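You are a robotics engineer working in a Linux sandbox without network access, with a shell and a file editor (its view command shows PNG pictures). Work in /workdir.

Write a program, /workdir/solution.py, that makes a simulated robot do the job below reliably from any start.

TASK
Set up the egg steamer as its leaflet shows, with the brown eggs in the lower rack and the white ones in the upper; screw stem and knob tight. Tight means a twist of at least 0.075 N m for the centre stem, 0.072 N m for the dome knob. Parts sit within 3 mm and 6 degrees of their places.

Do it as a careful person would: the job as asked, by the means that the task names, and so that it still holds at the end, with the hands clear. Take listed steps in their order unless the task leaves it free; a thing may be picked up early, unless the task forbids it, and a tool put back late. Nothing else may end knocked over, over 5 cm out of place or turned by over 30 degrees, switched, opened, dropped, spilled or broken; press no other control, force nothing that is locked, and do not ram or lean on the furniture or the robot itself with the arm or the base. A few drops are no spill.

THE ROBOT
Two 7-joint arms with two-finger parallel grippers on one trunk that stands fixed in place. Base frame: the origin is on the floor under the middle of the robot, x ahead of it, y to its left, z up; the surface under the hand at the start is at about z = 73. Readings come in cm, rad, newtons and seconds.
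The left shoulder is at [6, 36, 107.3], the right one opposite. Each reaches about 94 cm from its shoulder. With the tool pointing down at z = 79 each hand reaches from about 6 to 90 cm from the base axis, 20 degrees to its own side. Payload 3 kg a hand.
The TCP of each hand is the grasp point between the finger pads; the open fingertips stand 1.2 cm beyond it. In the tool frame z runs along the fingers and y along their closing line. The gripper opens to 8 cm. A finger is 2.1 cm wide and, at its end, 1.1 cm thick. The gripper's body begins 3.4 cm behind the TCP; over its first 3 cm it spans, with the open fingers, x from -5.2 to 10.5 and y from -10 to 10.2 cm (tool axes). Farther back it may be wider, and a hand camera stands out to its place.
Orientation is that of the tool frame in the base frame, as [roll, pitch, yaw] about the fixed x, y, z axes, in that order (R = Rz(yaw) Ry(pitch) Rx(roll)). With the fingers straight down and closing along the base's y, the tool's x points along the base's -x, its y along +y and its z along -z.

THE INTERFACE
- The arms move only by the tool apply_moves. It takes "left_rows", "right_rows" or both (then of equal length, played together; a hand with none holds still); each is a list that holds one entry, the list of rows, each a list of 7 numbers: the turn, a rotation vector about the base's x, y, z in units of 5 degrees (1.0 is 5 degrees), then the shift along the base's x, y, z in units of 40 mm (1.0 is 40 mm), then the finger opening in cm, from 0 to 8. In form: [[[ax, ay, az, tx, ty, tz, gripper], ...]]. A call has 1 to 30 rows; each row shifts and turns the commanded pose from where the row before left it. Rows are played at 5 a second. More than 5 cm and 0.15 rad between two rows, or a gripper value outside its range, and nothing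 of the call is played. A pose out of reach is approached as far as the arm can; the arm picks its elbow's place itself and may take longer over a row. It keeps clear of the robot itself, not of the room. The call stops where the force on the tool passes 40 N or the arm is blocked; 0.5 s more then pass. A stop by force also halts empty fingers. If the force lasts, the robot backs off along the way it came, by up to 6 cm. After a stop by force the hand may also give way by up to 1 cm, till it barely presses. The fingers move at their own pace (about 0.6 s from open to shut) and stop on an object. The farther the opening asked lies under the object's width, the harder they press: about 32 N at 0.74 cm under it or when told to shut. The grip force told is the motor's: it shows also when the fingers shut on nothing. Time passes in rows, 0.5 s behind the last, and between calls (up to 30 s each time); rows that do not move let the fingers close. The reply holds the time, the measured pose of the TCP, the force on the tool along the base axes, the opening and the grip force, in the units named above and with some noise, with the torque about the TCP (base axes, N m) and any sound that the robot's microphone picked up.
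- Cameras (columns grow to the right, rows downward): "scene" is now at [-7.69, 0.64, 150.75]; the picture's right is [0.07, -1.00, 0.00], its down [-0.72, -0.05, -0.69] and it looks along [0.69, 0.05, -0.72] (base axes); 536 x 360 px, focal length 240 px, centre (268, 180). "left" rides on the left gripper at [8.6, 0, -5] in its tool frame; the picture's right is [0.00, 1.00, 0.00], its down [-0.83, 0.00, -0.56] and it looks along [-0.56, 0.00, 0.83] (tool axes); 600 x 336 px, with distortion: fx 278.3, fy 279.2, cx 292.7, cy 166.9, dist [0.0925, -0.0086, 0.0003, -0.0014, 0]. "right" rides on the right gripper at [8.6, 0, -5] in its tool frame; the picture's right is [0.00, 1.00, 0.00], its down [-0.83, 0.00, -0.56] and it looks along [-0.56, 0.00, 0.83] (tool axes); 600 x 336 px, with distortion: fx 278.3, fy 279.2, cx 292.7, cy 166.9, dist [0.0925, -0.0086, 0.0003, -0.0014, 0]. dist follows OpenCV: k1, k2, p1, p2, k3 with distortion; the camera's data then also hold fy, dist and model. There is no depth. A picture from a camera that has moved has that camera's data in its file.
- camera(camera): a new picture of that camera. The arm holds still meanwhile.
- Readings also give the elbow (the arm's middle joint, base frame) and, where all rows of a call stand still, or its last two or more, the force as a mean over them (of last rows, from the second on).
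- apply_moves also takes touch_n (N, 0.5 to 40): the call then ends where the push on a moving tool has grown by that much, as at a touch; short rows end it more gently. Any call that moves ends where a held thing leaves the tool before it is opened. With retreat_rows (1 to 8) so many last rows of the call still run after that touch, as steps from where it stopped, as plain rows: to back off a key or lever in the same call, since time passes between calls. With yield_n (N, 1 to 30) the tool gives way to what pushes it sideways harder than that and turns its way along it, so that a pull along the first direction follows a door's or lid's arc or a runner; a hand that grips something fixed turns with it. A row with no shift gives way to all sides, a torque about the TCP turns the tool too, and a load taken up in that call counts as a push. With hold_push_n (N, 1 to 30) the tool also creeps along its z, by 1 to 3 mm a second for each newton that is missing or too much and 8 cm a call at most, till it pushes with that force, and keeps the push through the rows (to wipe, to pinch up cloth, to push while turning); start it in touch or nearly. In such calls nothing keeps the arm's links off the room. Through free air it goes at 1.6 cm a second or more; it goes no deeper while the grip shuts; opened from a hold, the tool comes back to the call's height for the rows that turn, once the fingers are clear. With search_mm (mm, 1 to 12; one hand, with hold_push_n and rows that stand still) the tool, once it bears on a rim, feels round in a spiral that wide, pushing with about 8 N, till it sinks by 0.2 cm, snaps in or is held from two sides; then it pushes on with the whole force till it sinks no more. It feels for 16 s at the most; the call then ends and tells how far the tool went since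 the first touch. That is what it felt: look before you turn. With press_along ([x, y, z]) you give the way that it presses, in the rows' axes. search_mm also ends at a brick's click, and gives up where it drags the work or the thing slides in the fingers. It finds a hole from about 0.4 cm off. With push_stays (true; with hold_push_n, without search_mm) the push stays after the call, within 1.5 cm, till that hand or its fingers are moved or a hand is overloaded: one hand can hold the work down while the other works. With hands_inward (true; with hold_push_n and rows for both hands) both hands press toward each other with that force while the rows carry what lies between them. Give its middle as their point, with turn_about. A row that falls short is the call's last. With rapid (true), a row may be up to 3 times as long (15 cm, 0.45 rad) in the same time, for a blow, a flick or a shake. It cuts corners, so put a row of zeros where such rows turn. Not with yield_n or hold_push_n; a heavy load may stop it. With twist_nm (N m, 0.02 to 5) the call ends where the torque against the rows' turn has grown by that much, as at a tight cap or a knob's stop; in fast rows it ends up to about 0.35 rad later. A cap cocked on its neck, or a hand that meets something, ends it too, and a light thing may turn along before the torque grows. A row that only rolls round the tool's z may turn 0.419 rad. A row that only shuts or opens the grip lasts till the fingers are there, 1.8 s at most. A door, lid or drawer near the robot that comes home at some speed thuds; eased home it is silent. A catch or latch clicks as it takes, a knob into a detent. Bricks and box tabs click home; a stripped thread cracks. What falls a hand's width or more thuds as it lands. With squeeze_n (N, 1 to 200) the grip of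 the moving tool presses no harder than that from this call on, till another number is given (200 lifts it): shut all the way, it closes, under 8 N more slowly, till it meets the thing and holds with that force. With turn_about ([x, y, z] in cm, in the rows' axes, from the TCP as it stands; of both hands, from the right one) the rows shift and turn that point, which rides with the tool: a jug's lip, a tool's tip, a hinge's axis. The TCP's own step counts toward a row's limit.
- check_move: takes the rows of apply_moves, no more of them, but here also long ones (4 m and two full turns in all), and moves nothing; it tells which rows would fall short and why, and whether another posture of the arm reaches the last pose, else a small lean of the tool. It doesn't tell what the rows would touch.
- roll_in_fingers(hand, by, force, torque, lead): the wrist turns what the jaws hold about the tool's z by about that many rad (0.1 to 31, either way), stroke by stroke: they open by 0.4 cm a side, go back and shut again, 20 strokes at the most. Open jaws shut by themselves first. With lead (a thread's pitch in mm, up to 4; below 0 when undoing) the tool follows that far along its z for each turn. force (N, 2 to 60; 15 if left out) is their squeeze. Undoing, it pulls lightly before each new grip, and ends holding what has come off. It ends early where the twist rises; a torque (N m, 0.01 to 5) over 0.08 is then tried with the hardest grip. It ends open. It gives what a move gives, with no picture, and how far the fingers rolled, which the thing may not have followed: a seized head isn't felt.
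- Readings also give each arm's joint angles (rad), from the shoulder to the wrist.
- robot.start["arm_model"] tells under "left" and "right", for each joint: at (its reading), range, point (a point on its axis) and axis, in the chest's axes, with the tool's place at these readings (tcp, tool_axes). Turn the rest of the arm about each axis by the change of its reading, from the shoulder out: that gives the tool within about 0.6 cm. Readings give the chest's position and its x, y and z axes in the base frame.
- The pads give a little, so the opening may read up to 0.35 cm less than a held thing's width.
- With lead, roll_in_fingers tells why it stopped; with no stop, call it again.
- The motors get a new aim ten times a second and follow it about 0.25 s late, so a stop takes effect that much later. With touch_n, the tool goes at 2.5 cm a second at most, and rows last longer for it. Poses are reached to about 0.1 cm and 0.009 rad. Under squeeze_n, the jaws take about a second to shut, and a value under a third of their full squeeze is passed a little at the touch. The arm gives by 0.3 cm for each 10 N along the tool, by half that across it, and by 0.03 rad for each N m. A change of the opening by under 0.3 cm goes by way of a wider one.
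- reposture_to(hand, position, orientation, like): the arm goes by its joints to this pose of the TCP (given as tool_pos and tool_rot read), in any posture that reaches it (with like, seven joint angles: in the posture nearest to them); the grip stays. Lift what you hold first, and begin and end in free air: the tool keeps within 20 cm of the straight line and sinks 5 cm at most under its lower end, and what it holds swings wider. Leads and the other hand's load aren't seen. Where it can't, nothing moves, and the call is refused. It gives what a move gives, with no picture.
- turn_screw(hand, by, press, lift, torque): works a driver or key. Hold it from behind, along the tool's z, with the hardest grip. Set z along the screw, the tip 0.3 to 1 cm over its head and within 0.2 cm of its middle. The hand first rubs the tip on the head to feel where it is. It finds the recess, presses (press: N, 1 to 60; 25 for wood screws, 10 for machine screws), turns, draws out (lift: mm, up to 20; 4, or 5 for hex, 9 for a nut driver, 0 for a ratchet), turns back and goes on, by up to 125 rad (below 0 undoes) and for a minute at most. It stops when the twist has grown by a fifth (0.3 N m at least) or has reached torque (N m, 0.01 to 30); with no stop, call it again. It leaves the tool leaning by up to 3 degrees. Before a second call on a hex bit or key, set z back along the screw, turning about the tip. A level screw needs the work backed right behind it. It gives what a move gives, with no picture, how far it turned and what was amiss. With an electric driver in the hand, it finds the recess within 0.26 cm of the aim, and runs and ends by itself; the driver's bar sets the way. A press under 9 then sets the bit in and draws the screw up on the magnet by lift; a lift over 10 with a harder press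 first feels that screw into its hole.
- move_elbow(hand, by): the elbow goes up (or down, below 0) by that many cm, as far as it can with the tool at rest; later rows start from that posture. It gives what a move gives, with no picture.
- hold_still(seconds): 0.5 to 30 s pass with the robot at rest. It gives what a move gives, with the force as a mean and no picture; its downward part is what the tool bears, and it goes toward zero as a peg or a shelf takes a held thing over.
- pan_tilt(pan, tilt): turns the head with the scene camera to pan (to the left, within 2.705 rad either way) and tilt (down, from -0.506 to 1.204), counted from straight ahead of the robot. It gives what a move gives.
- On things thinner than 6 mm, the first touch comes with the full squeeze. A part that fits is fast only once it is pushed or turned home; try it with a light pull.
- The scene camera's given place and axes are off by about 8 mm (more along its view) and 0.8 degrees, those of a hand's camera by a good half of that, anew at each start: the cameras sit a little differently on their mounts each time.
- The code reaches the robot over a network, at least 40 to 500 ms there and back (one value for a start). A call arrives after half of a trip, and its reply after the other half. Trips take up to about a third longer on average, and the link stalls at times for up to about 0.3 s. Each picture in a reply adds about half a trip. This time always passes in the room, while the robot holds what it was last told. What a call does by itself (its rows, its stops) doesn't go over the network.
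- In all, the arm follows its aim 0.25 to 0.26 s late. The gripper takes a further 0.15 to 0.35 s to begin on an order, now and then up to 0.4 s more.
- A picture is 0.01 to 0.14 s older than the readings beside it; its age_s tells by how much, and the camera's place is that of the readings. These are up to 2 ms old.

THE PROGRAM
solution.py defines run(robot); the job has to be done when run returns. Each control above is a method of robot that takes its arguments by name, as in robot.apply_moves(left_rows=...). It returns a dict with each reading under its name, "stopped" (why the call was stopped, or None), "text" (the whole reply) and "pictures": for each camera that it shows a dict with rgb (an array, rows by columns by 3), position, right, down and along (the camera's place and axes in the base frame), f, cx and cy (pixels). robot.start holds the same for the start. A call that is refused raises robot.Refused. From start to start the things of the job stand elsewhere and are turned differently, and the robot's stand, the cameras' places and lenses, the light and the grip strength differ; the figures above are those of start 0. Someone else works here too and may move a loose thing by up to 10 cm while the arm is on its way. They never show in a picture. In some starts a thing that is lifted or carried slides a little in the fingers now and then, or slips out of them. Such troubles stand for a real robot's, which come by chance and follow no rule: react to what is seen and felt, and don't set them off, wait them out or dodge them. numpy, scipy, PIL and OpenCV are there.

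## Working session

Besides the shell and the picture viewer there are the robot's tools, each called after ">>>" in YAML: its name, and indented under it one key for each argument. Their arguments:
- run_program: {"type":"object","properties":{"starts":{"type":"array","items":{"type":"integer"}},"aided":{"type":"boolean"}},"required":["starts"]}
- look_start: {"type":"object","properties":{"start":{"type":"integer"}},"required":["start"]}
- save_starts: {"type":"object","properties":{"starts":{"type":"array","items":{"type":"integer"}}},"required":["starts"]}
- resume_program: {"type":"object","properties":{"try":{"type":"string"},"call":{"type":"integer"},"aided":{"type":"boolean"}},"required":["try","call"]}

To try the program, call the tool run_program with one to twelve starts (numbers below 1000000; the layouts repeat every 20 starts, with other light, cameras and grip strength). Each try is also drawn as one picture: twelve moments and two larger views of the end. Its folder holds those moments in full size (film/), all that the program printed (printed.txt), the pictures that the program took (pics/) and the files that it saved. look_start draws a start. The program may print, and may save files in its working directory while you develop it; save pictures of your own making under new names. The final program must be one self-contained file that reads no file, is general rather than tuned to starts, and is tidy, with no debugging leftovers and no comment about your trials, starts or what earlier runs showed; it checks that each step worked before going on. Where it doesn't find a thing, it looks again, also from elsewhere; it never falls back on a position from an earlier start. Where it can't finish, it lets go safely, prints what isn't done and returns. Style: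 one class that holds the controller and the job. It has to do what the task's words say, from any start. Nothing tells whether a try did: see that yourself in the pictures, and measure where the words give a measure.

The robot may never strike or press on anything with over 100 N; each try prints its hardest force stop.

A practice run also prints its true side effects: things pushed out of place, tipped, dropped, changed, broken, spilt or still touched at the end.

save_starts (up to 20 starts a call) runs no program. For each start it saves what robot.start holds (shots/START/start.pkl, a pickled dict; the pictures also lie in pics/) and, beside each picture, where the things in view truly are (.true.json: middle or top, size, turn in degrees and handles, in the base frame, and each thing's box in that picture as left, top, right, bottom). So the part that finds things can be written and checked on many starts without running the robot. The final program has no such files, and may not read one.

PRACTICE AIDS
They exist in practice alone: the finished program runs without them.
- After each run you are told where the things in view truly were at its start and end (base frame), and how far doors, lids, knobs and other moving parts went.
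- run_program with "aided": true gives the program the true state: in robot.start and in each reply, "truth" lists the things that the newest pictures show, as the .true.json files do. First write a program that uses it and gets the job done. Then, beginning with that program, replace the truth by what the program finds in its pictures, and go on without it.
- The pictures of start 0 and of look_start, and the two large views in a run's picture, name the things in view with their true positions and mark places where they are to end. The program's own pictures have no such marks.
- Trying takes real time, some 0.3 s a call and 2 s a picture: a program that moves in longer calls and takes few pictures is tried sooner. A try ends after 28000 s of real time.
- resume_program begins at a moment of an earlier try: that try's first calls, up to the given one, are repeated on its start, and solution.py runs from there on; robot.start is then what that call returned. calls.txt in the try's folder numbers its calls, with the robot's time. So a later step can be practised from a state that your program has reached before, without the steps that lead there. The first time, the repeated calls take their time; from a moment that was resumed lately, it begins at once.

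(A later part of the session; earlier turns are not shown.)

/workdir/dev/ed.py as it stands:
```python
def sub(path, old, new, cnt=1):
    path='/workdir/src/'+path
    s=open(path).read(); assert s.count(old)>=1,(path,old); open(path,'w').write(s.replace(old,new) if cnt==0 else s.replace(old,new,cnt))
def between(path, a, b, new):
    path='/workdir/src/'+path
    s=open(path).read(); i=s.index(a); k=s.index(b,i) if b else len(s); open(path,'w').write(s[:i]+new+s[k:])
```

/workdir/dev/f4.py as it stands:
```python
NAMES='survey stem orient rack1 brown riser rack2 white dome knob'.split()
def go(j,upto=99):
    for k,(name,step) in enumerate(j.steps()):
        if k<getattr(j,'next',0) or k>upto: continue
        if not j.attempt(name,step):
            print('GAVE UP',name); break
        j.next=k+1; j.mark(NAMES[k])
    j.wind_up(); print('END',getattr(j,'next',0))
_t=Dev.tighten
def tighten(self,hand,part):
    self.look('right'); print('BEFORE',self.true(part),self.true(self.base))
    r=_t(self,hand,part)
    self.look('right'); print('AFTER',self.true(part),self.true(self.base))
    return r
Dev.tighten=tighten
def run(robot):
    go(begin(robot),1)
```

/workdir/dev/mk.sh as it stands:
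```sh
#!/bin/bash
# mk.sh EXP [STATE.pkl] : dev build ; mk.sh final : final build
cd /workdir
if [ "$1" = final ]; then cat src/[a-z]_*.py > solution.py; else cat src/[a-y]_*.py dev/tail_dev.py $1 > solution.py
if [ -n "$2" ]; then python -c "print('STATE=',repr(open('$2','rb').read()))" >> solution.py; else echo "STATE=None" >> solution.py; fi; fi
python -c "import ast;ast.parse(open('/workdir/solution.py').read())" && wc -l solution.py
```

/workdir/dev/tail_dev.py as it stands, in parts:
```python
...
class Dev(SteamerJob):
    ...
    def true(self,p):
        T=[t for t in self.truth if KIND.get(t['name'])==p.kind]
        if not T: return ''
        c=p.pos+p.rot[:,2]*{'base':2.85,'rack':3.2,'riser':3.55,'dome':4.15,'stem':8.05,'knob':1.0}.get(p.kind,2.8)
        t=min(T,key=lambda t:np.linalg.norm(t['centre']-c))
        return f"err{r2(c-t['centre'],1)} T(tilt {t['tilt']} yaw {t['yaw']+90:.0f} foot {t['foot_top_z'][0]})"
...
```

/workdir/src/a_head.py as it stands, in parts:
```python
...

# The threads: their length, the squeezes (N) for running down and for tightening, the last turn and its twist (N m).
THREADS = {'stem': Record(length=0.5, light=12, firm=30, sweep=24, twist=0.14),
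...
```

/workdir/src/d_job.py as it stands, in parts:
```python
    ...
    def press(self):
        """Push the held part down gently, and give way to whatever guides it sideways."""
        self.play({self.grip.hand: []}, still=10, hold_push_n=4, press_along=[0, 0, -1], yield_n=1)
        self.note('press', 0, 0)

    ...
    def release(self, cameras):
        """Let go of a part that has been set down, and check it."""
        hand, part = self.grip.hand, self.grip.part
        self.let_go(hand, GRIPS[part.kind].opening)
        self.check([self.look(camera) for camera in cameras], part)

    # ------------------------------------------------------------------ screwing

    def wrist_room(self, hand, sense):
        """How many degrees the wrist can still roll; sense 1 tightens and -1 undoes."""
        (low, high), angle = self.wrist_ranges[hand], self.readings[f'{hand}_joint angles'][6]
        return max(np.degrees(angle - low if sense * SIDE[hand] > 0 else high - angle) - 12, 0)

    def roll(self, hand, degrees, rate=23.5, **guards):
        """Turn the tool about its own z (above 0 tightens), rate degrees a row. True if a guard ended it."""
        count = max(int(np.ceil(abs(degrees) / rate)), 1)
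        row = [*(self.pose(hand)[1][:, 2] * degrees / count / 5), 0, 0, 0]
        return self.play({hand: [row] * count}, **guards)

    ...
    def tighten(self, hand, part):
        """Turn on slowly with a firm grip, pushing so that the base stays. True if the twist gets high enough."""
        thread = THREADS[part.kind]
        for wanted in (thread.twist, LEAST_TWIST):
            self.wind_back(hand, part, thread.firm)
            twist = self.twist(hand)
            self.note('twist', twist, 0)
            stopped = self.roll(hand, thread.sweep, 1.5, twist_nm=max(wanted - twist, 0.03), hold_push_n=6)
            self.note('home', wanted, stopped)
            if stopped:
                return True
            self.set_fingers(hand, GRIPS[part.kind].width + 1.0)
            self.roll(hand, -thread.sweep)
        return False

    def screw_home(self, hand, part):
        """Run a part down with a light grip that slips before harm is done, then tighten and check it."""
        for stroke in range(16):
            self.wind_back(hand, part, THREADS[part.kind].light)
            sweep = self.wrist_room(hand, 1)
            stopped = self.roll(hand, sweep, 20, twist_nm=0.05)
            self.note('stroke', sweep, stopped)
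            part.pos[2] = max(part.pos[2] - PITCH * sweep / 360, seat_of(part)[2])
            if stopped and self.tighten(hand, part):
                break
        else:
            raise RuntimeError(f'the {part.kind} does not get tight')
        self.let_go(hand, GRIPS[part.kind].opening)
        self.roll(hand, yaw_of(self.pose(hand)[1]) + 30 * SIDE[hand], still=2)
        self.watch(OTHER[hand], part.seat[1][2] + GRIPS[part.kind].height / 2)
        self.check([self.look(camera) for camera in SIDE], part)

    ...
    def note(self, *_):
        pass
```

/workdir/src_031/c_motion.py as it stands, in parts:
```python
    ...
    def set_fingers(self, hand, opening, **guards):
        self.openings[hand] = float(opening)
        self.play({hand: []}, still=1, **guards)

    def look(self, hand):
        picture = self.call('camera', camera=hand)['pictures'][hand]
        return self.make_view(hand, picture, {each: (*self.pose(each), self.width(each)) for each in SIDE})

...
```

>>> run_program:
  starts: [27,5,0,28]
  aided: true

```text
start 27: the program ran to its end; ended at 214 s after 131 calls; force stops 0; side effects: none; picture: runs/033_start27/film.png
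truly, at the start (base frame, cm): steamer base middle [69.0, 4.5, 77.0], turned -90.0 degrees; egg rack middle [72.4, -28.3, 77.4], turned -90.0 degrees; brown egg middle [53.5, -8.9, 77.4], turned -90.0 degrees; brown egg middle [60.5, -8.9, 77.4], turned -90.0 degrees; brown egg middle [67.5, -8.9, 77.4], turned -90.0 degrees; brown egg middle [74.5, -8.9, 77.4], turned -90.0 degrees; egg rack middle [55.6, -28.3, 77.4], turned -90.0 degrees; white egg middle [53.5, -15.7, 77.4], turned -90.0 degrees; white egg middle [60.5, -15.7, 77.4], turned -90.0 degrees; white egg middle [67.5, -15.7, 77.4], turned -90.0 degrees; white egg middle [74.5, -15.7, 77.4], turned -90.0 degrees; riser ring middle [72.6, 36.0, 77.7], turned -90.0 degrees; steamer dome middle [55.4, 36.0, 78.3], turned -90.0 degrees; centre stem middle [70.0, 19.5, 82.5], turned -90.0 degrees; dome knob middle [59.0, 19.5, 75.2], turned -90.0 degrees; pulp egg holder middle [64.0, -12.3, 75.1], turned -90.0 degrees
truly, at the end (base frame, cm): steamer base middle [69.0, 4.5, 77.0], turned -90.0 degrees; egg rack middle [72.4, -28.3, 77.4], turned -90.0 degrees; brown egg middle [53.5, -8.9, 77.4], turned -90.0 degrees; brown egg middle [60.5, -8.9, 77.4], turned -90.0 degrees; brown egg middle [67.5, -8.9, 77.4], turned -90.0 degrees; brown egg middle [74.5, -8.9, 77.4], turned -90.0 degrees; egg rack middle [55.6, -28.3, 77.4], turned -90.0 degrees; white egg middle [53.5, -15.7, 77.4], turned -90.0 degrees; white egg middle [60.5, -15.7, 77.4], turned -90.0 degrees; white egg middle [67.5, -15.7, 77.4], turned -90.0 degrees; white egg middle [74.5, -15.7, 77.4], turned -90.0 degrees; riser ring middle [72.6, 36.0, 77.7], turned -90.0 degrees; steamer dome middle [55.4, 36.0, 78.3], turned -90.0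 degrees; centre stem middle [69.0, 4.5, 86.9], turned -86.0 degrees; dome knob middle [59.0, 19.5, 75.2], turned -90.0 degrees; mill top nut middle [75.0, -51.3, 73.8], turned -90.0 degrees
 4.54, 74.21] 0.88
[37 v17 t69] lower 5.1 True h 5.72 p [69.01, 4.36, 93.03] yaw -30 F [-0.9, 0.4, 0.8] Mz 0.0 w 1.3 25.6
[38 v17 t71] press 0.0 0 h 5.71 p [69.01, 4.33, 93.02] yaw -30 F [0.3, 0.2, 2.9] Mz -0.01 w 1.3 26.0
[43 v17 t76] lower 5.1 True h 5.73 p [69.13, 4.37, 93.04] yaw -30 F [1.1, -0.3, 1.3] Mz 0.05 w 1.3 25.3
[44 v17 t79] press 0.0 0 h 5.72 p [69.14, 4.36, 93.03] yaw -30 F [0.0, -0.9, 3.7] Mz 0.0 w 1.3 25.8
[49 v17 t85] lower 5.1 False h 5.18 p [69.05, 4.64, 92.48] yaw -30 F [0.3, -0.1, -1.3] Mz 0.0 w 1.3 25.7
[50 v17 t86] lower 4.4 True h 5.07 p [69.02, 4.54, 92.37] yaw -30 F [0.5, -2.1, -0.2] Mz -0.01 w 1.31 25.9
[51 v17 t89] press 0.0 0 h 5.07 p [69.01, 4.51, 92.37] yaw -30 F [0.4, 0.1, 3.3] Mz 0.0 w 1.31 25.8
[54 v17 t94] press 0.0 0 h 4.97 p [69.02, 4.68, 92.27] yaw 78 F [0.3, 1.1, 2.3] Mz -0.01 w 1.3 22.9
[56 v17 t100] first 0.0 0 h 4.85 p [68.92, 4.58, 92.15] yaw -219 F [-3.4, 0.8, 2.9] Mz 0.03 w 1.31 14.3
[58 v17 t103] pull 4.848 0 h 4.87 p [69.0, 4.63, 92.17] yaw -218 F [-3.1, -1.4, -1.9] Mz 0.02 w 1.33 25.4
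[65 v17 t115] stroke 245.415 False  p [69.02, 4.47, 92.08] yaw -223 F [0.8, -2.3, 2.3] Mz -0.01 w 1.36 9.3
[72 v17 t127] stroke 240.774 False  p [69.12, 4.51, 91.96] yaw -224 F [-2.4, 0.2, 0.0] Mz -0.01 w 1.31 8.8
[79 v17 t140] stroke 241.175 False  p [68.98, 4.55, 92.02] yaw -223 F [1.4, -1.3, -2.0] Mz -0.02 w 1.31 11.4
[86 v17 t152] stroke 241.003 False  p [68.95, 4.42, 91.93] yaw -224 F [2.0, -0.1, 1.1] Mz -0.03 w 1.35 9.4
[93 v17 t163] stroke 240.201 True  p [69.06, 4.54, 91.88] yaw -153 F [2.4, 0.0, -0.1] Mz 0.03 w 1.35 9.0
BEFORE err[-0.0, 0.0, -0.0] T(tilt 0 yaw 16 foot 78.8) err[-0.0, 0.0, 0.1] T(tilt 0 yaw 0 foot 74.2)
[104 v18 t176] twist 0.005 0  p [69.0, 4.5, 91.9] yaw 27 F [0.7, 0.4, 0.1] Mz 0.03 w 1.3 25.6
[105 v18 t181] home 0.14 False  p [69.05, 4.5, 91.85] yaw 3 F [0.4, 1.2, 4.1] Mz 0.08 w 1.3 26.3
[117 v18 t194] twist -0.025 0  p [69.04, 4.55, 91.95] yaw 27 F [1.8, -2.0, -0.8] Mz 0.0 w 1.3 24.4
[118 v18 t197] home 0.095 True  p [69.06, 4.54, 91.9] yaw 17 F [0.1, -1.0, 0.9] Mz 0.0 w 1.31 24.7
AFTER err[-0.0, 0.0, -0.0] T(tilt 0 yaw 4 foot 78.8) err[-0.0, 0.0, 0.1] T(tilt 0 yaw 0 foot 74.2)
[126 v21 t204] inspect stem True [0.02, 0.02, -0.01] tilt 0.4 yaw -0 sh 0.91/212 err[0.0, -0.0, -0.0] T(tilt 0 yaw 4 foot 78.8) | base [68.96, 4.47, 74.21] err[-0.0, -0.0, 0.1] T(tilt 0 yaw 0 foot 74.2)
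=== stem done at call 126 t 203.8 cpu 45 q [0.4, 0.6, 0.1, 1.5, -0.1, 1.1, -0.0] [0.1, 0.1, 0.2, 2.2, 0.5, 0.6, -1.2]
END 2

start 5: the program ran to its end; ended at 198 s after 110 calls; force stops 0; side effects: none; picture: runs/033_start5/film.png
truly, at the start (base frame, cm): steamer base middle [69.0, 4.5, 77.0], turned -90.0 degrees; egg rack middle [72.4, -28.3, 77.4], turned -90.0 degrees; brown egg middle [53.5, -8.9, 77.4], turned -90.0 degrees; brown egg middle [60.5, -8.9, 77.4], turned -90.0 degrees; brown egg middle [67.5, -8.9, 77.4], turned -90.0 degrees; brown egg middle [74.5, -8.9, 77.4], turned -90.0 degrees; egg rack middle [55.6, -28.3, 77.4], turned -90.0 degrees; white egg middle [53.5, -15.7, 77.4], turned -90.0 degrees; white egg middle [60.5, -15.7, 77.4], turned -90.0 degrees; white egg middle [67.5, -15.7, 77.4], turned -90.0 degrees; white egg middle [74.5, -15.7, 77.4], turned -90.0 degrees; riser ring middle [72.6, 36.0, 77.7], turned -90.0 degrees; steamer dome middle [55.4, 36.0, 78.3], turned -90.0 degrees; centre stem middle [70.0, 19.5, 82.5], turned -90.0 degrees; dome knob middle [59.0, 19.5, 75.2], turned -90.0 degrees; pulp egg holder middle [64.0, -12.3, 75.1], turned -90.0 degrees
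truly, at the end (base frame, cm): steamer base middle [69.0, 4.5, 77.0], turned -90.0 degrees; egg rack middle [72.4, -28.3, 77.4], turned -90.0 degrees; brown egg middle [53.5, -8.9, 77.4], turned -90.0 degrees; brown egg middle [60.5, -8.9, 77.4], turned -90.0 degrees; brown egg middle [67.5, -8.9, 77.4], turned -90.0 degrees; brown egg middle [74.5, -8.9, 77.4], turned -90.0 degrees; egg rack middle [55.6, -28.3, 77.4], turned -90.0 degrees; white egg middle [53.5, -15.7, 77.4], turned -90.0 degrees; white egg middle [60.5, -15.7, 77.4], turned -90.0 degrees; white egg middle [67.5, -15.7, 77.4], turned -90.0 degrees; white egg middle [74.5, -15.7, 77.4], turned -90.0 degrees; riser ring middle [72.6, 36.0, 77.7], turned -90.0 degrees; steamer dome middle [55.4, 36.0, 78.3], turned -90.0 degrees; centre stem middle [69.0, 4.5, 86.9], turned -90.0 degrees; dome knob middle [59.0, 19.5, 75.2], turned -90.0 degrees; mill top nut middle [75.0, -51.3, 73.8], turned -90.0 degrees
] T(tilt 0 yaw 0 foot 74.5)
[25 v13 t57] took 0.0 stem  p [69.97, 19.53, 87.56] yaw -30 F [-0.2, 0.2, 0.8] Mz -0.01 w 1.33 21.2
[30 v15 t64] load stem d [0.14, -0.04, -0.22] tilt 0.9 yaw 1 sh 0.83/169 err[0.0, -0.0, -0.2] T(tilt 0 yaw 1 foot 86.2) | base [69.06, 4.52, 74.22] 0.77
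[33 v17 t66] load stem d [-0.11, 0.11, 0.0] tilt 0.5 yaw 0 sh 0.82/165 err[-0.0, 0.0, -0.3] T(tilt 1 yaw 0 foot 81.3) | base [69.05, 4.52, 74.22] 0.77
[37 v17 t74] lower 5.1 False h 5.16 p [69.09, 4.39, 92.66] yaw -30 F [-0.6, -0.4, -0.7] Mz -0.02 w 1.33 21.4
[38 v17 t75] lower 4.4 True h 4.82 p [69.13, 4.5, 92.32] yaw -30 F [-3.3, 1.5, -2.2] Mz -0.03 w 1.33 21.5
[39 v17 t78] press 0.0 0 h 4.76 p [68.99, 4.52, 92.26] yaw -30 F [0.9, 1.2, 2.6] Mz 0.01 w 1.33 21.1
[42 v17 t83] press 0.0 0 h 4.70 p [69.02, 4.45, 92.19] yaw 77 F [1.0, 1.7, 3.8] Mz 0.0 w 1.32 21.1
[44 v17 t89] first 0.0 0 h 4.58 p [69.03, 4.48, 92.07] yaw -220 F [3.2, 0.4, 2.3] Mz -0.02 w 1.34 13.2
[46 v17 t93] pull 4.575 0 h 4.58 p [69.02, 4.49, 92.07] yaw -220 F [0.7, 1.4, -0.6] Mz -0.01 w 1.32 20.9
[53 v17 t105] stroke 244.384 False  p [69.0, 4.54, 91.83] yaw -224 F [-1.4, 1.4, -0.5] Mz 0.01 w 1.32 12.5
[59 v17 t116] stroke 240.717 False  p [69.02, 4.56, 91.87] yaw -224 F [-1.4, -1.1, -0.6] Mz 0.03 w 1.33 12.2
[65 v17 t128] stroke 240.087 False  p [68.98, 4.51, 91.87] yaw -224 F [-0.4, 2.2, 0.3] Mz -0.01 w 1.32 11.9
[69 v17 t137] stroke 240.316 False  p [69.03, 4.48, 91.82] yaw -223 F [0.0, 3.2, 0.3] Mz 0.03 w 1.3 12.7
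[73 v17 t146] stroke 239.8 True  p [69.02, 4.53, 91.93] yaw -151 F [0.2, 0.7, 0.8] Mz 0.01 w 1.34 12.9
BEFORE err[0.0, 0.0, -0.0] T(tilt 0 yaw 10 foot 78.8) err[0.0, 0.0, 0.1] T(tilt 0 yaw 0 foot 74.2)
[84 v18 t158] twist -0.025 0  p [69.04, 4.51, 91.89] yaw 29 F [-1.0, 2.0, 0.5] Mz -0.03 w 1.3 21.1
[85 v18 t165] home 0.14 False  p [69.05, 4.51, 91.82] yaw 5 F [-2.6, 1.6, 6.5] Mz 0.1 w 1.31 21.1
[96 v18 t177] twist -0.005 0  p [68.99, 4.52, 91.96] yaw 29 F [-0.6, 0.2, 0.0] Mz 0.0 w 1.3 21.1
[97 v18 t181] home 0.095 True  p [69.04, 4.52, 91.91] yaw 15 F [0.4, 0.4, 0.1] Mz 0.03 w 1.29 21.0
AFTER err[0.0, 0.0, -0.0] T(tilt 0 yaw 0 foot 78.8) err[0.0, 0.0, 0.1] T(tilt 0 yaw 0 foot 74.2)
[105 v21 t188] inspect stem True [-0.01, 0.02, 0.01] tilt 0.0 yaw -0 sh 0.86/216 err[0.0, 0.0, -0.0] T(tilt 0 yaw 0 foot 78.8) | base [69.04, 4.51, 74.23] err[0.0, 0.0, 0.1] T(tilt 0 yaw 0 foot 74.2)
=== stem done at call 105 t 187.9 cpu 45 q [0.4, 0.6, 0.1, 1.5, -0.1, 1.1, -0.0] [0.1, 0.1, 0.3, 2.2, 0.5, 0.6, -1.2]
END 2

start 0: the program ran to its end; ended at 201 s after 103 calls; force stops 0; side effects: none; picture: runs/033_start0/film.png
truly, at the start (base frame, cm): steamer base middle [69.0, 4.5, 77.0], turned -90.0 degrees; egg rack middle [72.4, -28.3, 77.4], turned -90.0 degrees; brown egg middle [53.5, -8.9, 77.4], turned -90.0 degrees; brown egg middle [60.5, -8.9, 77.4], turned -90.0 degrees; brown egg middle [67.5, -8.9, 77.4], turned -90.0 degrees; brown egg middle [74.5, -8.9, 77.4], turned -90.0 degrees; egg rack middle [55.6, -28.3, 77.4], turned -90.0 degrees; white egg middle [53.5, -15.7, 77.4], turned -90.0 degrees; white egg middle [60.5, -15.7, 77.4], turned -90.0 degrees; white egg middle [67.5, -15.7, 77.4], turned -90.0 degrees; white egg middle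 [74.5, -15.7, 77.4], turned -90.0 degrees; riser ring middle [72.6, 36.0, 77.7], turned -90.0 degrees; steamer dome middle [55.4, 36.0, 78.3], turned -90.0 degrees; centre stem middle [70.0, 19.5, 82.5], turned -90.0 degrees; dome knob middle [59.0, 19.5, 75.2], turned -90.0 degrees; pulp egg holder middle [64.0, -12.3, 75.1], turned -90.0 degrees
truly, at the end (base frame, cm): steamer base middle [69.0, 4.5, 77.0], turned -90.0 degrees; egg rack middle [72.4, -28.3, 77.4], turned -90.0 degrees; brown egg middle [53.5, -8.9, 77.4], turned -90.0 degrees; brown egg middle [60.5, -8.9, 77.4], turned -90.0 degrees; brown egg middle [67.5, -8.9, 77.4], turned -90.0 degrees; brown egg middle [74.5, -8.9, 77.4], turned -90.0 degrees; egg rack middle [55.6, -28.3, 77.4], turned -90.0 degrees; white egg middle [53.5, -15.7, 77.4], turned -90.0 degrees; white egg middle [60.5, -15.7, 77.4], turned -90.0 degrees; white egg middle [67.5, -15.7, 77.4], turned -90.0 degrees; white egg middle [74.5, -15.7, 77.4], turned -90.0 degrees; riser ring middle [72.6, 36.0, 77.7], turned -90.0 degrees; steamer dome middle [55.4, 36.0, 78.3], turned -90.0 degrees; centre stem middle [69.0, 4.5, 86.9], turned -90.0 degrees; dome knob middle [59.0, 19.5, 75.2], turned -90.0 degrees; mill top nut middle [75.0, -51.3, 73.8], turned -90.0 degrees
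ne at call 18 t 17.6 cpu 44 q [0.4, 0.0, 0.1, 2.3, -0.1, 0.7, 0.9] [0.0, -0.1, 0.2, 2.5, 0.1, 0.7, -0.3]
[20 v13 t51] there stem d [-0.04, 0.04, 0.02] tilt 0.0 yaw 0 sh 0.87/105 err[-0.0, -0.0, 0.1] T(tilt 0 yaw 0 foot 74.5)
[25 v13 t60] took 0.0 stem  p [70.01, 19.44, 87.65] yaw -30 F [-1.1, -0.6, 0.3] Mz 0.03 w 1.31 20.6
[30 v15 t67] load stem d [0.01, 0.02, -0.07] tilt 0.2 yaw 0 sh 0.82/172 err[0.0, 0.0, 0.1] T(tilt 0 yaw 0 foot 86.3) | base [68.97, 4.47, 74.29] 0.78
[33 v17 t70] load stem d [0.06, -0.0, 0.0] tilt 0.6 yaw -0 sh 0.85/169 err[-0.0, 0.0, 0.0] T(tilt 0 yaw -1 foot 80.9) | base [69.01, 4.48, 74.29] 0.79
[37 v17 t78] lower 5.1 False h 5.17 p [68.99, 4.34, 92.58] yaw -30 F [0.7, -0.3, -0.9] Mz 0.02 w 1.31 21.1
[38 v17 t80] lower 4.4 True h 4.97 p [69.03, 4.48, 92.38] yaw -30 F [0.3, 1.3, -0.4] Mz -0.01 w 1.31 20.6
[39 v17 t82] press 0.0 0 h 4.97 p [69.03, 4.48, 92.38] yaw -30 F [-1.1, 1.0, 3.7] Mz 0.03 w 1.31 20.8
[42 v17 t88] press 0.0 0 h 4.86 p [69.0, 4.52, 92.27] yaw 77 F [-0.5, 0.2, 3.3] Mz -0.01 w 1.3 20.7
[44 v17 t94] first 0.0 0 h 4.73 p [68.98, 4.51, 92.14] yaw -220 F [-0.8, -0.2, 2.1] Mz -0.01 w 1.32 13.3
[46 v17 t98] pull 4.73 0 h 4.73 p [69.0, 4.52, 92.14] yaw -220 F [-0.8, -0.3, -0.9] Mz 0.02 w 1.26 31.5
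[52 v17 t111] stroke 244.384 False  p [69.0, 4.5, 92.07] yaw -223 F [0.8, 1.2, -2.7] Mz -0.01 w 1.3 9.8
[58 v17 t124] stroke 240.602 False  p [69.02, 4.45, 91.96] yaw -224 F [-0.3, 0.3, 0.0] Mz -0.04 w 1.32 9.9
[65 v17 t138] stroke 240.717 False  p [69.01, 4.48, 91.9] yaw -224 F [-0.5, 0.3, -0.3] Mz -0.01 w 1.33 9.9
[72 v17 t151] stroke 239.915 False  p [69.02, 4.43, 92.01] yaw -223 F [-0.3, 2.4, 0.0] Mz -0.01 w 1.31 9.6
[78 v17 t163] stroke 240.889 True  p [68.96, 4.43, 92.05] yaw -151 F [0.1, 2.5, 0.2] Mz 0.04 w 1.32 9.1
BEFORE err[0.0, -0.0, 0.0] T(tilt 0 yaw 13 foot 78.8) err[0.0, -0.0, 0.1] T(tilt 0 yaw 0 foot 74.2)
[89 v18 t177] twist 0.032 0  p [69.05, 4.48, 92.05] yaw 29 F [-0.2, 0.1, -0.3] Mz 0.07 w 1.26 31.7
[90 v18 t182] home 0.14 True  p [69.06, 4.48, 92.05] yaw 12 F [0.2, -0.2, 0.6] Mz -0.03 w 1.26 31.6
AFTER err[0.0, -0.0, 0.0] T(tilt 0 yaw 0 foot 78.8) err[0.0, -0.0, 0.1] T(tilt 0 yaw 0 foot 74.2)
[98 v21 t190] inspect stem True [0.04, 0.01, -0.05] tilt 0.0 yaw -0 sh 0.83/206 err[0.0, -0.0, -0.0] T(tilt 0 yaw 0 foot 78.8) | base [69.0, 4.46, 74.28] err[-0.0, -0.0, 0.1] T(tilt 0 yaw 0 foot 74.2)
=== stem done at call 98 t 189.7 cpu 46 q [0.4, 0.6, 0.1, 1.5, -0.1, 1.1, -0.0] [0.1, 0.1, 0.2, 2.2, 0.5, 0.6, -1.2]
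END 2

start 28: the program ran to its end; ended at 193 s after 104 calls; force stops 0; side effects: none; picture: runs/033_start28/film.png
truly, at the start (base frame, cm): steamer base middle [69.0, 4.5, 77.0], turned -90.0 degrees; egg rack middle [72.4, -28.3, 77.4], turned -90.0 degrees; brown egg middle [53.5, -8.9, 77.4], turned -90.0 degrees; brown egg middle [60.5, -8.9, 77.4], turned -90.0 degrees; brown egg middle [67.5, -8.9, 77.4], turned -90.0 degrees; brown egg middle [74.5, -8.9, 77.4], turned -90.0 degrees; egg rack middle [55.6, -28.3, 77.4], turned -90.0 degrees; white egg middle [53.5, -15.7, 77.4], turned -90.0 degrees; white egg middle [60.5, -15.7, 77.4], turned -90.0 degrees; white egg middle [67.5, -15.7, 77.4], turned -90.0 degrees; white egg middle [74.5, -15.7, 77.4], turned -90.0 degrees; riser ring middle [72.6, 36.0, 77.7], turned -90.0 degrees; steamer dome middle [55.4, 36.0, 78.3], turned -90.0 degrees; centre stem middle [70.0, 19.5, 82.5], turned -90.0 degrees; dome knob middle [59.0, 19.5, 75.2], turned -90.0 degrees; stem holder middle [70.0, 19.5, 75.6], turned -90.0 degrees
truly, at the end (base frame, cm): steamer base middle [69.3, 4.8, 77.0], turned -95.0 degrees; egg rack middle [72.4, -28.3, 77.4], turned -90.0 degrees; brown egg middle [53.5, -8.9, 77.4], turned -90.0 degrees; brown egg middle [60.5, -8.9, 77.4], turned -90.0 degrees; brown egg middle [67.5, -8.9, 77.4], turned -90.0 degrees; brown egg middle [74.5, -8.9, 77.4], turned -90.0 degrees; egg rack middle [55.6, -28.3, 77.4], turned -90.0 degrees; white egg middle [53.5, -15.7, 77.4], turned -90.0 degrees; white egg middle [60.5, -15.7, 77.4], turned -90.0 degrees; white egg middle [67.5, -15.7, 77.4], turned -90.0 degrees; white egg middle [74.5, -15.7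, 77.4], turned -90.0 degrees; riser ring middle [72.6, 36.0, 77.7], turned -90.0 degrees; steamer dome middle [55.4, 36.0, 78.3], turned -90.0 degrees; centre stem middle [69.3, 4.8, 86.9], turned -87.0 degrees; dome knob middle [59.0, 19.5, 75.2], turned -90.0 degrees; mill top nut middle [75.0, -51.3, 73.8], turned -90.0 degrees

[20 v13 t50] there stem d [0.03, 0.02, 0.07] tilt 0.0 yaw 0 sh 0.82/104 err[0.0, 0.1, 0.2] T(tilt 0 yaw 0 foot 74.5)
[25 v13 t58] took 0.0 stem  p [70.06, 19.5, 87.67] yaw -30 F [0.1, 0.4, 0.2] Mz -0.01 w 1.28 24.4
[30 v15 t65] load stem d [0.01, 0.06, -0.02] tilt 0.3 yaw 0 sh 0.91/170 err[-0.0, 0.1, 0.1] T(tilt 0 yaw 0 foot 86.1) | base [69.08, 4.57, 74.3] 0.81
[33 v17 t68] load stem d [-0.02, -0.01, -0.0] tilt 0.2 yaw 0 sh 0.92/157 err[-0.0, 0.2, 0.2] T(tilt 0 yaw 0 foot 81.0) | base [69.09, 4.57, 74.3] 0.80
[37 v17 t76] lower 5.1 True h 5.07 p [69.15, 4.44, 92.45] yaw -30 F [-2.9, 2.2, -0.3] Mz -0.03 w 1.28 25.3
[38 v17 t78] press 0.0 0 h 5.05 p [69.09, 4.49, 92.43] yaw -30 F [-1.3, 0.4, 3.8] Mz 0.01 w 1.28 24.5
[39 v17 t80] lower 4.4 True h 5.05 p [69.07, 4.5, 92.43] yaw -30 F [0.7, 0.2, -0.1] Mz 0.0 w 1.28 24.0
[40 v17 t82] press 0.0 0 h 5.05 p [69.1, 4.5, 92.43] yaw -30 F [-1.7, 0.8, 4.0] Mz -0.03 w 1.28 24.3
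[43 v17 t88] press 0.0 0 h 5.05 p [69.08, 4.78, 92.43] yaw 78 F [-0.8, 0.7, 2.6] Mz -0.01 w 1.27 23.8
[45 v17 t94] first 0.0 0 h 5.01 p [68.94, 4.67, 92.39] yaw -219 F [-3.2, -0.8, 2.2] Mz -0.02 w 1.27 13.9
[47 v17 t98] pull 5.01 0 h 5.00 p [68.89, 4.67, 92.38] yaw -219 F [-3.5, 1.2, -0.6] Mz -0.05 w 1.27 23.9
[52 v17 t108] stroke 244.326 False  p [68.96, 4.63, 92.41] yaw -224 F [-1.8, 0.0, -0.1] Mz -0.02 w 1.32 9.8
[59 v17 t121] stroke 240.602 False  p [68.92, 4.6, 92.37] yaw -224 F [-2.0, -0.6, -0.4] Mz -0.01 w 1.29 8.5
[65 v17 t132] stroke 240.373 False  p [69.13, 4.61, 92.29] yaw -224 F [-3.1, 2.5, 1.9] Mz -0.01 w 1.33 7.9
[72 v17 t145] stroke 239.972 False  p [69.02, 4.67, 92.18] yaw -224 F [-2.4, 0.5, 0.5] Mz -0.01 w 1.31 8.8
[79 v17 t157] stroke 241.003 True  p [69.04, 4.61, 92.11] yaw -152 F [0.2, 2.2, -0.4] Mz -0.03 w 1.32 8.7
BEFORE err[-0.1, -0.1, 0.1] T(tilt 0 yaw 9 foot 78.8) err[-0.2, -0.2, 0.0] T(tilt 0 yaw -5 foot 74.2)
[90 v18 t171] twist 0.053 0  p [68.95, 4.59, 92.02] yaw 29 F [-2.9, 1.4, 0.6] Mz 0.06 w 1.29 26.2
[91 v18 t175] home 0.14 True  p [68.94, 4.67, 92.01] yaw 17 F [-0.9, 0.9, 0.3] Mz -0.04 w 1.29 25.7
AFTER err[-0.2, -0.2, 0.1] T(tilt 0 yaw 3 foot 78.8) err[-0.2, -0.2, 0.1] T(tilt 0 yaw -5 foot 74.2)
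[99 v21 t182] inspect stem True [-0.1, 0.05, 0.06] tilt 0.0 yaw -0 sh 0.84/211 err[-0.0, 0.1, 0.1] T(tilt 0 yaw 3 foot 78.8) | base [69.37, 4.81, 74.3] err[0.1, 0.0, 0.1] T(tilt 0 yaw -5 foot 74.2)
=== stem done at call 99 t 181.8 cpu 46 q [0.4, 0.6, 0.1, 1.5, -0.1, 1.1, -0.0] [0.1, 0.1, 0.3, 2.2, 0.5, 0.6, -1.2]
END 2
```

```bash
cd /workdir && python - <<'EOF'
exec(open('dev/ed.py').read())
between('a_head.py',"# The threads:","PITCH =",'''# The threads: their length, the squeezes (N) for running down and for tightening, the push (N) that keeps the base
# from turning along, and the last turn with the twist (N m) that ends it.
THREADS = {'stem': Record(length=0.5, light=12, firm=30, push=7, sweep=28, twist=0.2),
           'knob': Record(length=1.0, light=6, firm=18, push=2, sweep=45, twist=0.15)}
''')
sub('d_job.py',"twist_nm=max(wanted - twist, 0.03), hold_push_n=6)","twist_nm=max(wanted - twist, 0.03), hold_push_n=thread.push)")
sub('d_job.py','''"""Turn on slowly with a firm grip, pushing so that the base stays. True if the twist gets high enough."""''','''"""Turn on slowly with a firm grip. True once the twist is high, or at least safely over the one asked for."""''')
sub('d_job.py',"""        for stroke in range(16):
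            self.wind_back(hand, part, THREADS[part.kind].light)
            sweep = self.wrist_room(hand, 1)
            stopped = self.roll(hand, sweep, 20, twist_nm=0.05)
""","""        thread = THREADS[part.kind]
        for _ in range(16):
            self.wind_back(hand, part, thread.light)
            sweep = self.wrist_room(hand, 1)
            stopped = self.roll(hand, sweep, 20, twist_nm=0.05, hold_push_n=thread.push)
""")
sub('d_job.py',"""        hand, part = self.grip.hand, self.grip.part
        self.roll(hand, -self.wrist_room(hand, -1))
        self.press()
        self.set_fingers(hand, 0, squeeze_n=THREADS[part.kind].light)
        stopped = self.roll(hand, self.wrist_room(hand, 1), 15, twist_nm=0.06)
        self.note('first', stopped, 0)
""","""        hand, part, thread = self.grip.hand, self.grip.part, THREADS[self.grip.part.kind]
        self.roll(hand, -self.wrist_room(hand, -1))
        self.press()
        self.set_fingers(hand, 0, squeeze_n=thread.light)
        self.roll(hand, self.wrist_room(hand, 1), 15, twist_nm=0.06, hold_push_n=max(thread.push, 3))
        self.note('first', 0, 0)
""")
EOF
cat >> dev/f4.py <<'EOF'
_w=Dev.wind_back
def wind_back(self,hand,part,sq):
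    self.look('right'); print('   W',self.true(part),self.true(self.base))
    _w(self,hand,part,sq)
Dev.wind_back=wind_back
EOF
dev/mk.sh dev/f4.py
```

```text
1449 solution.py
```

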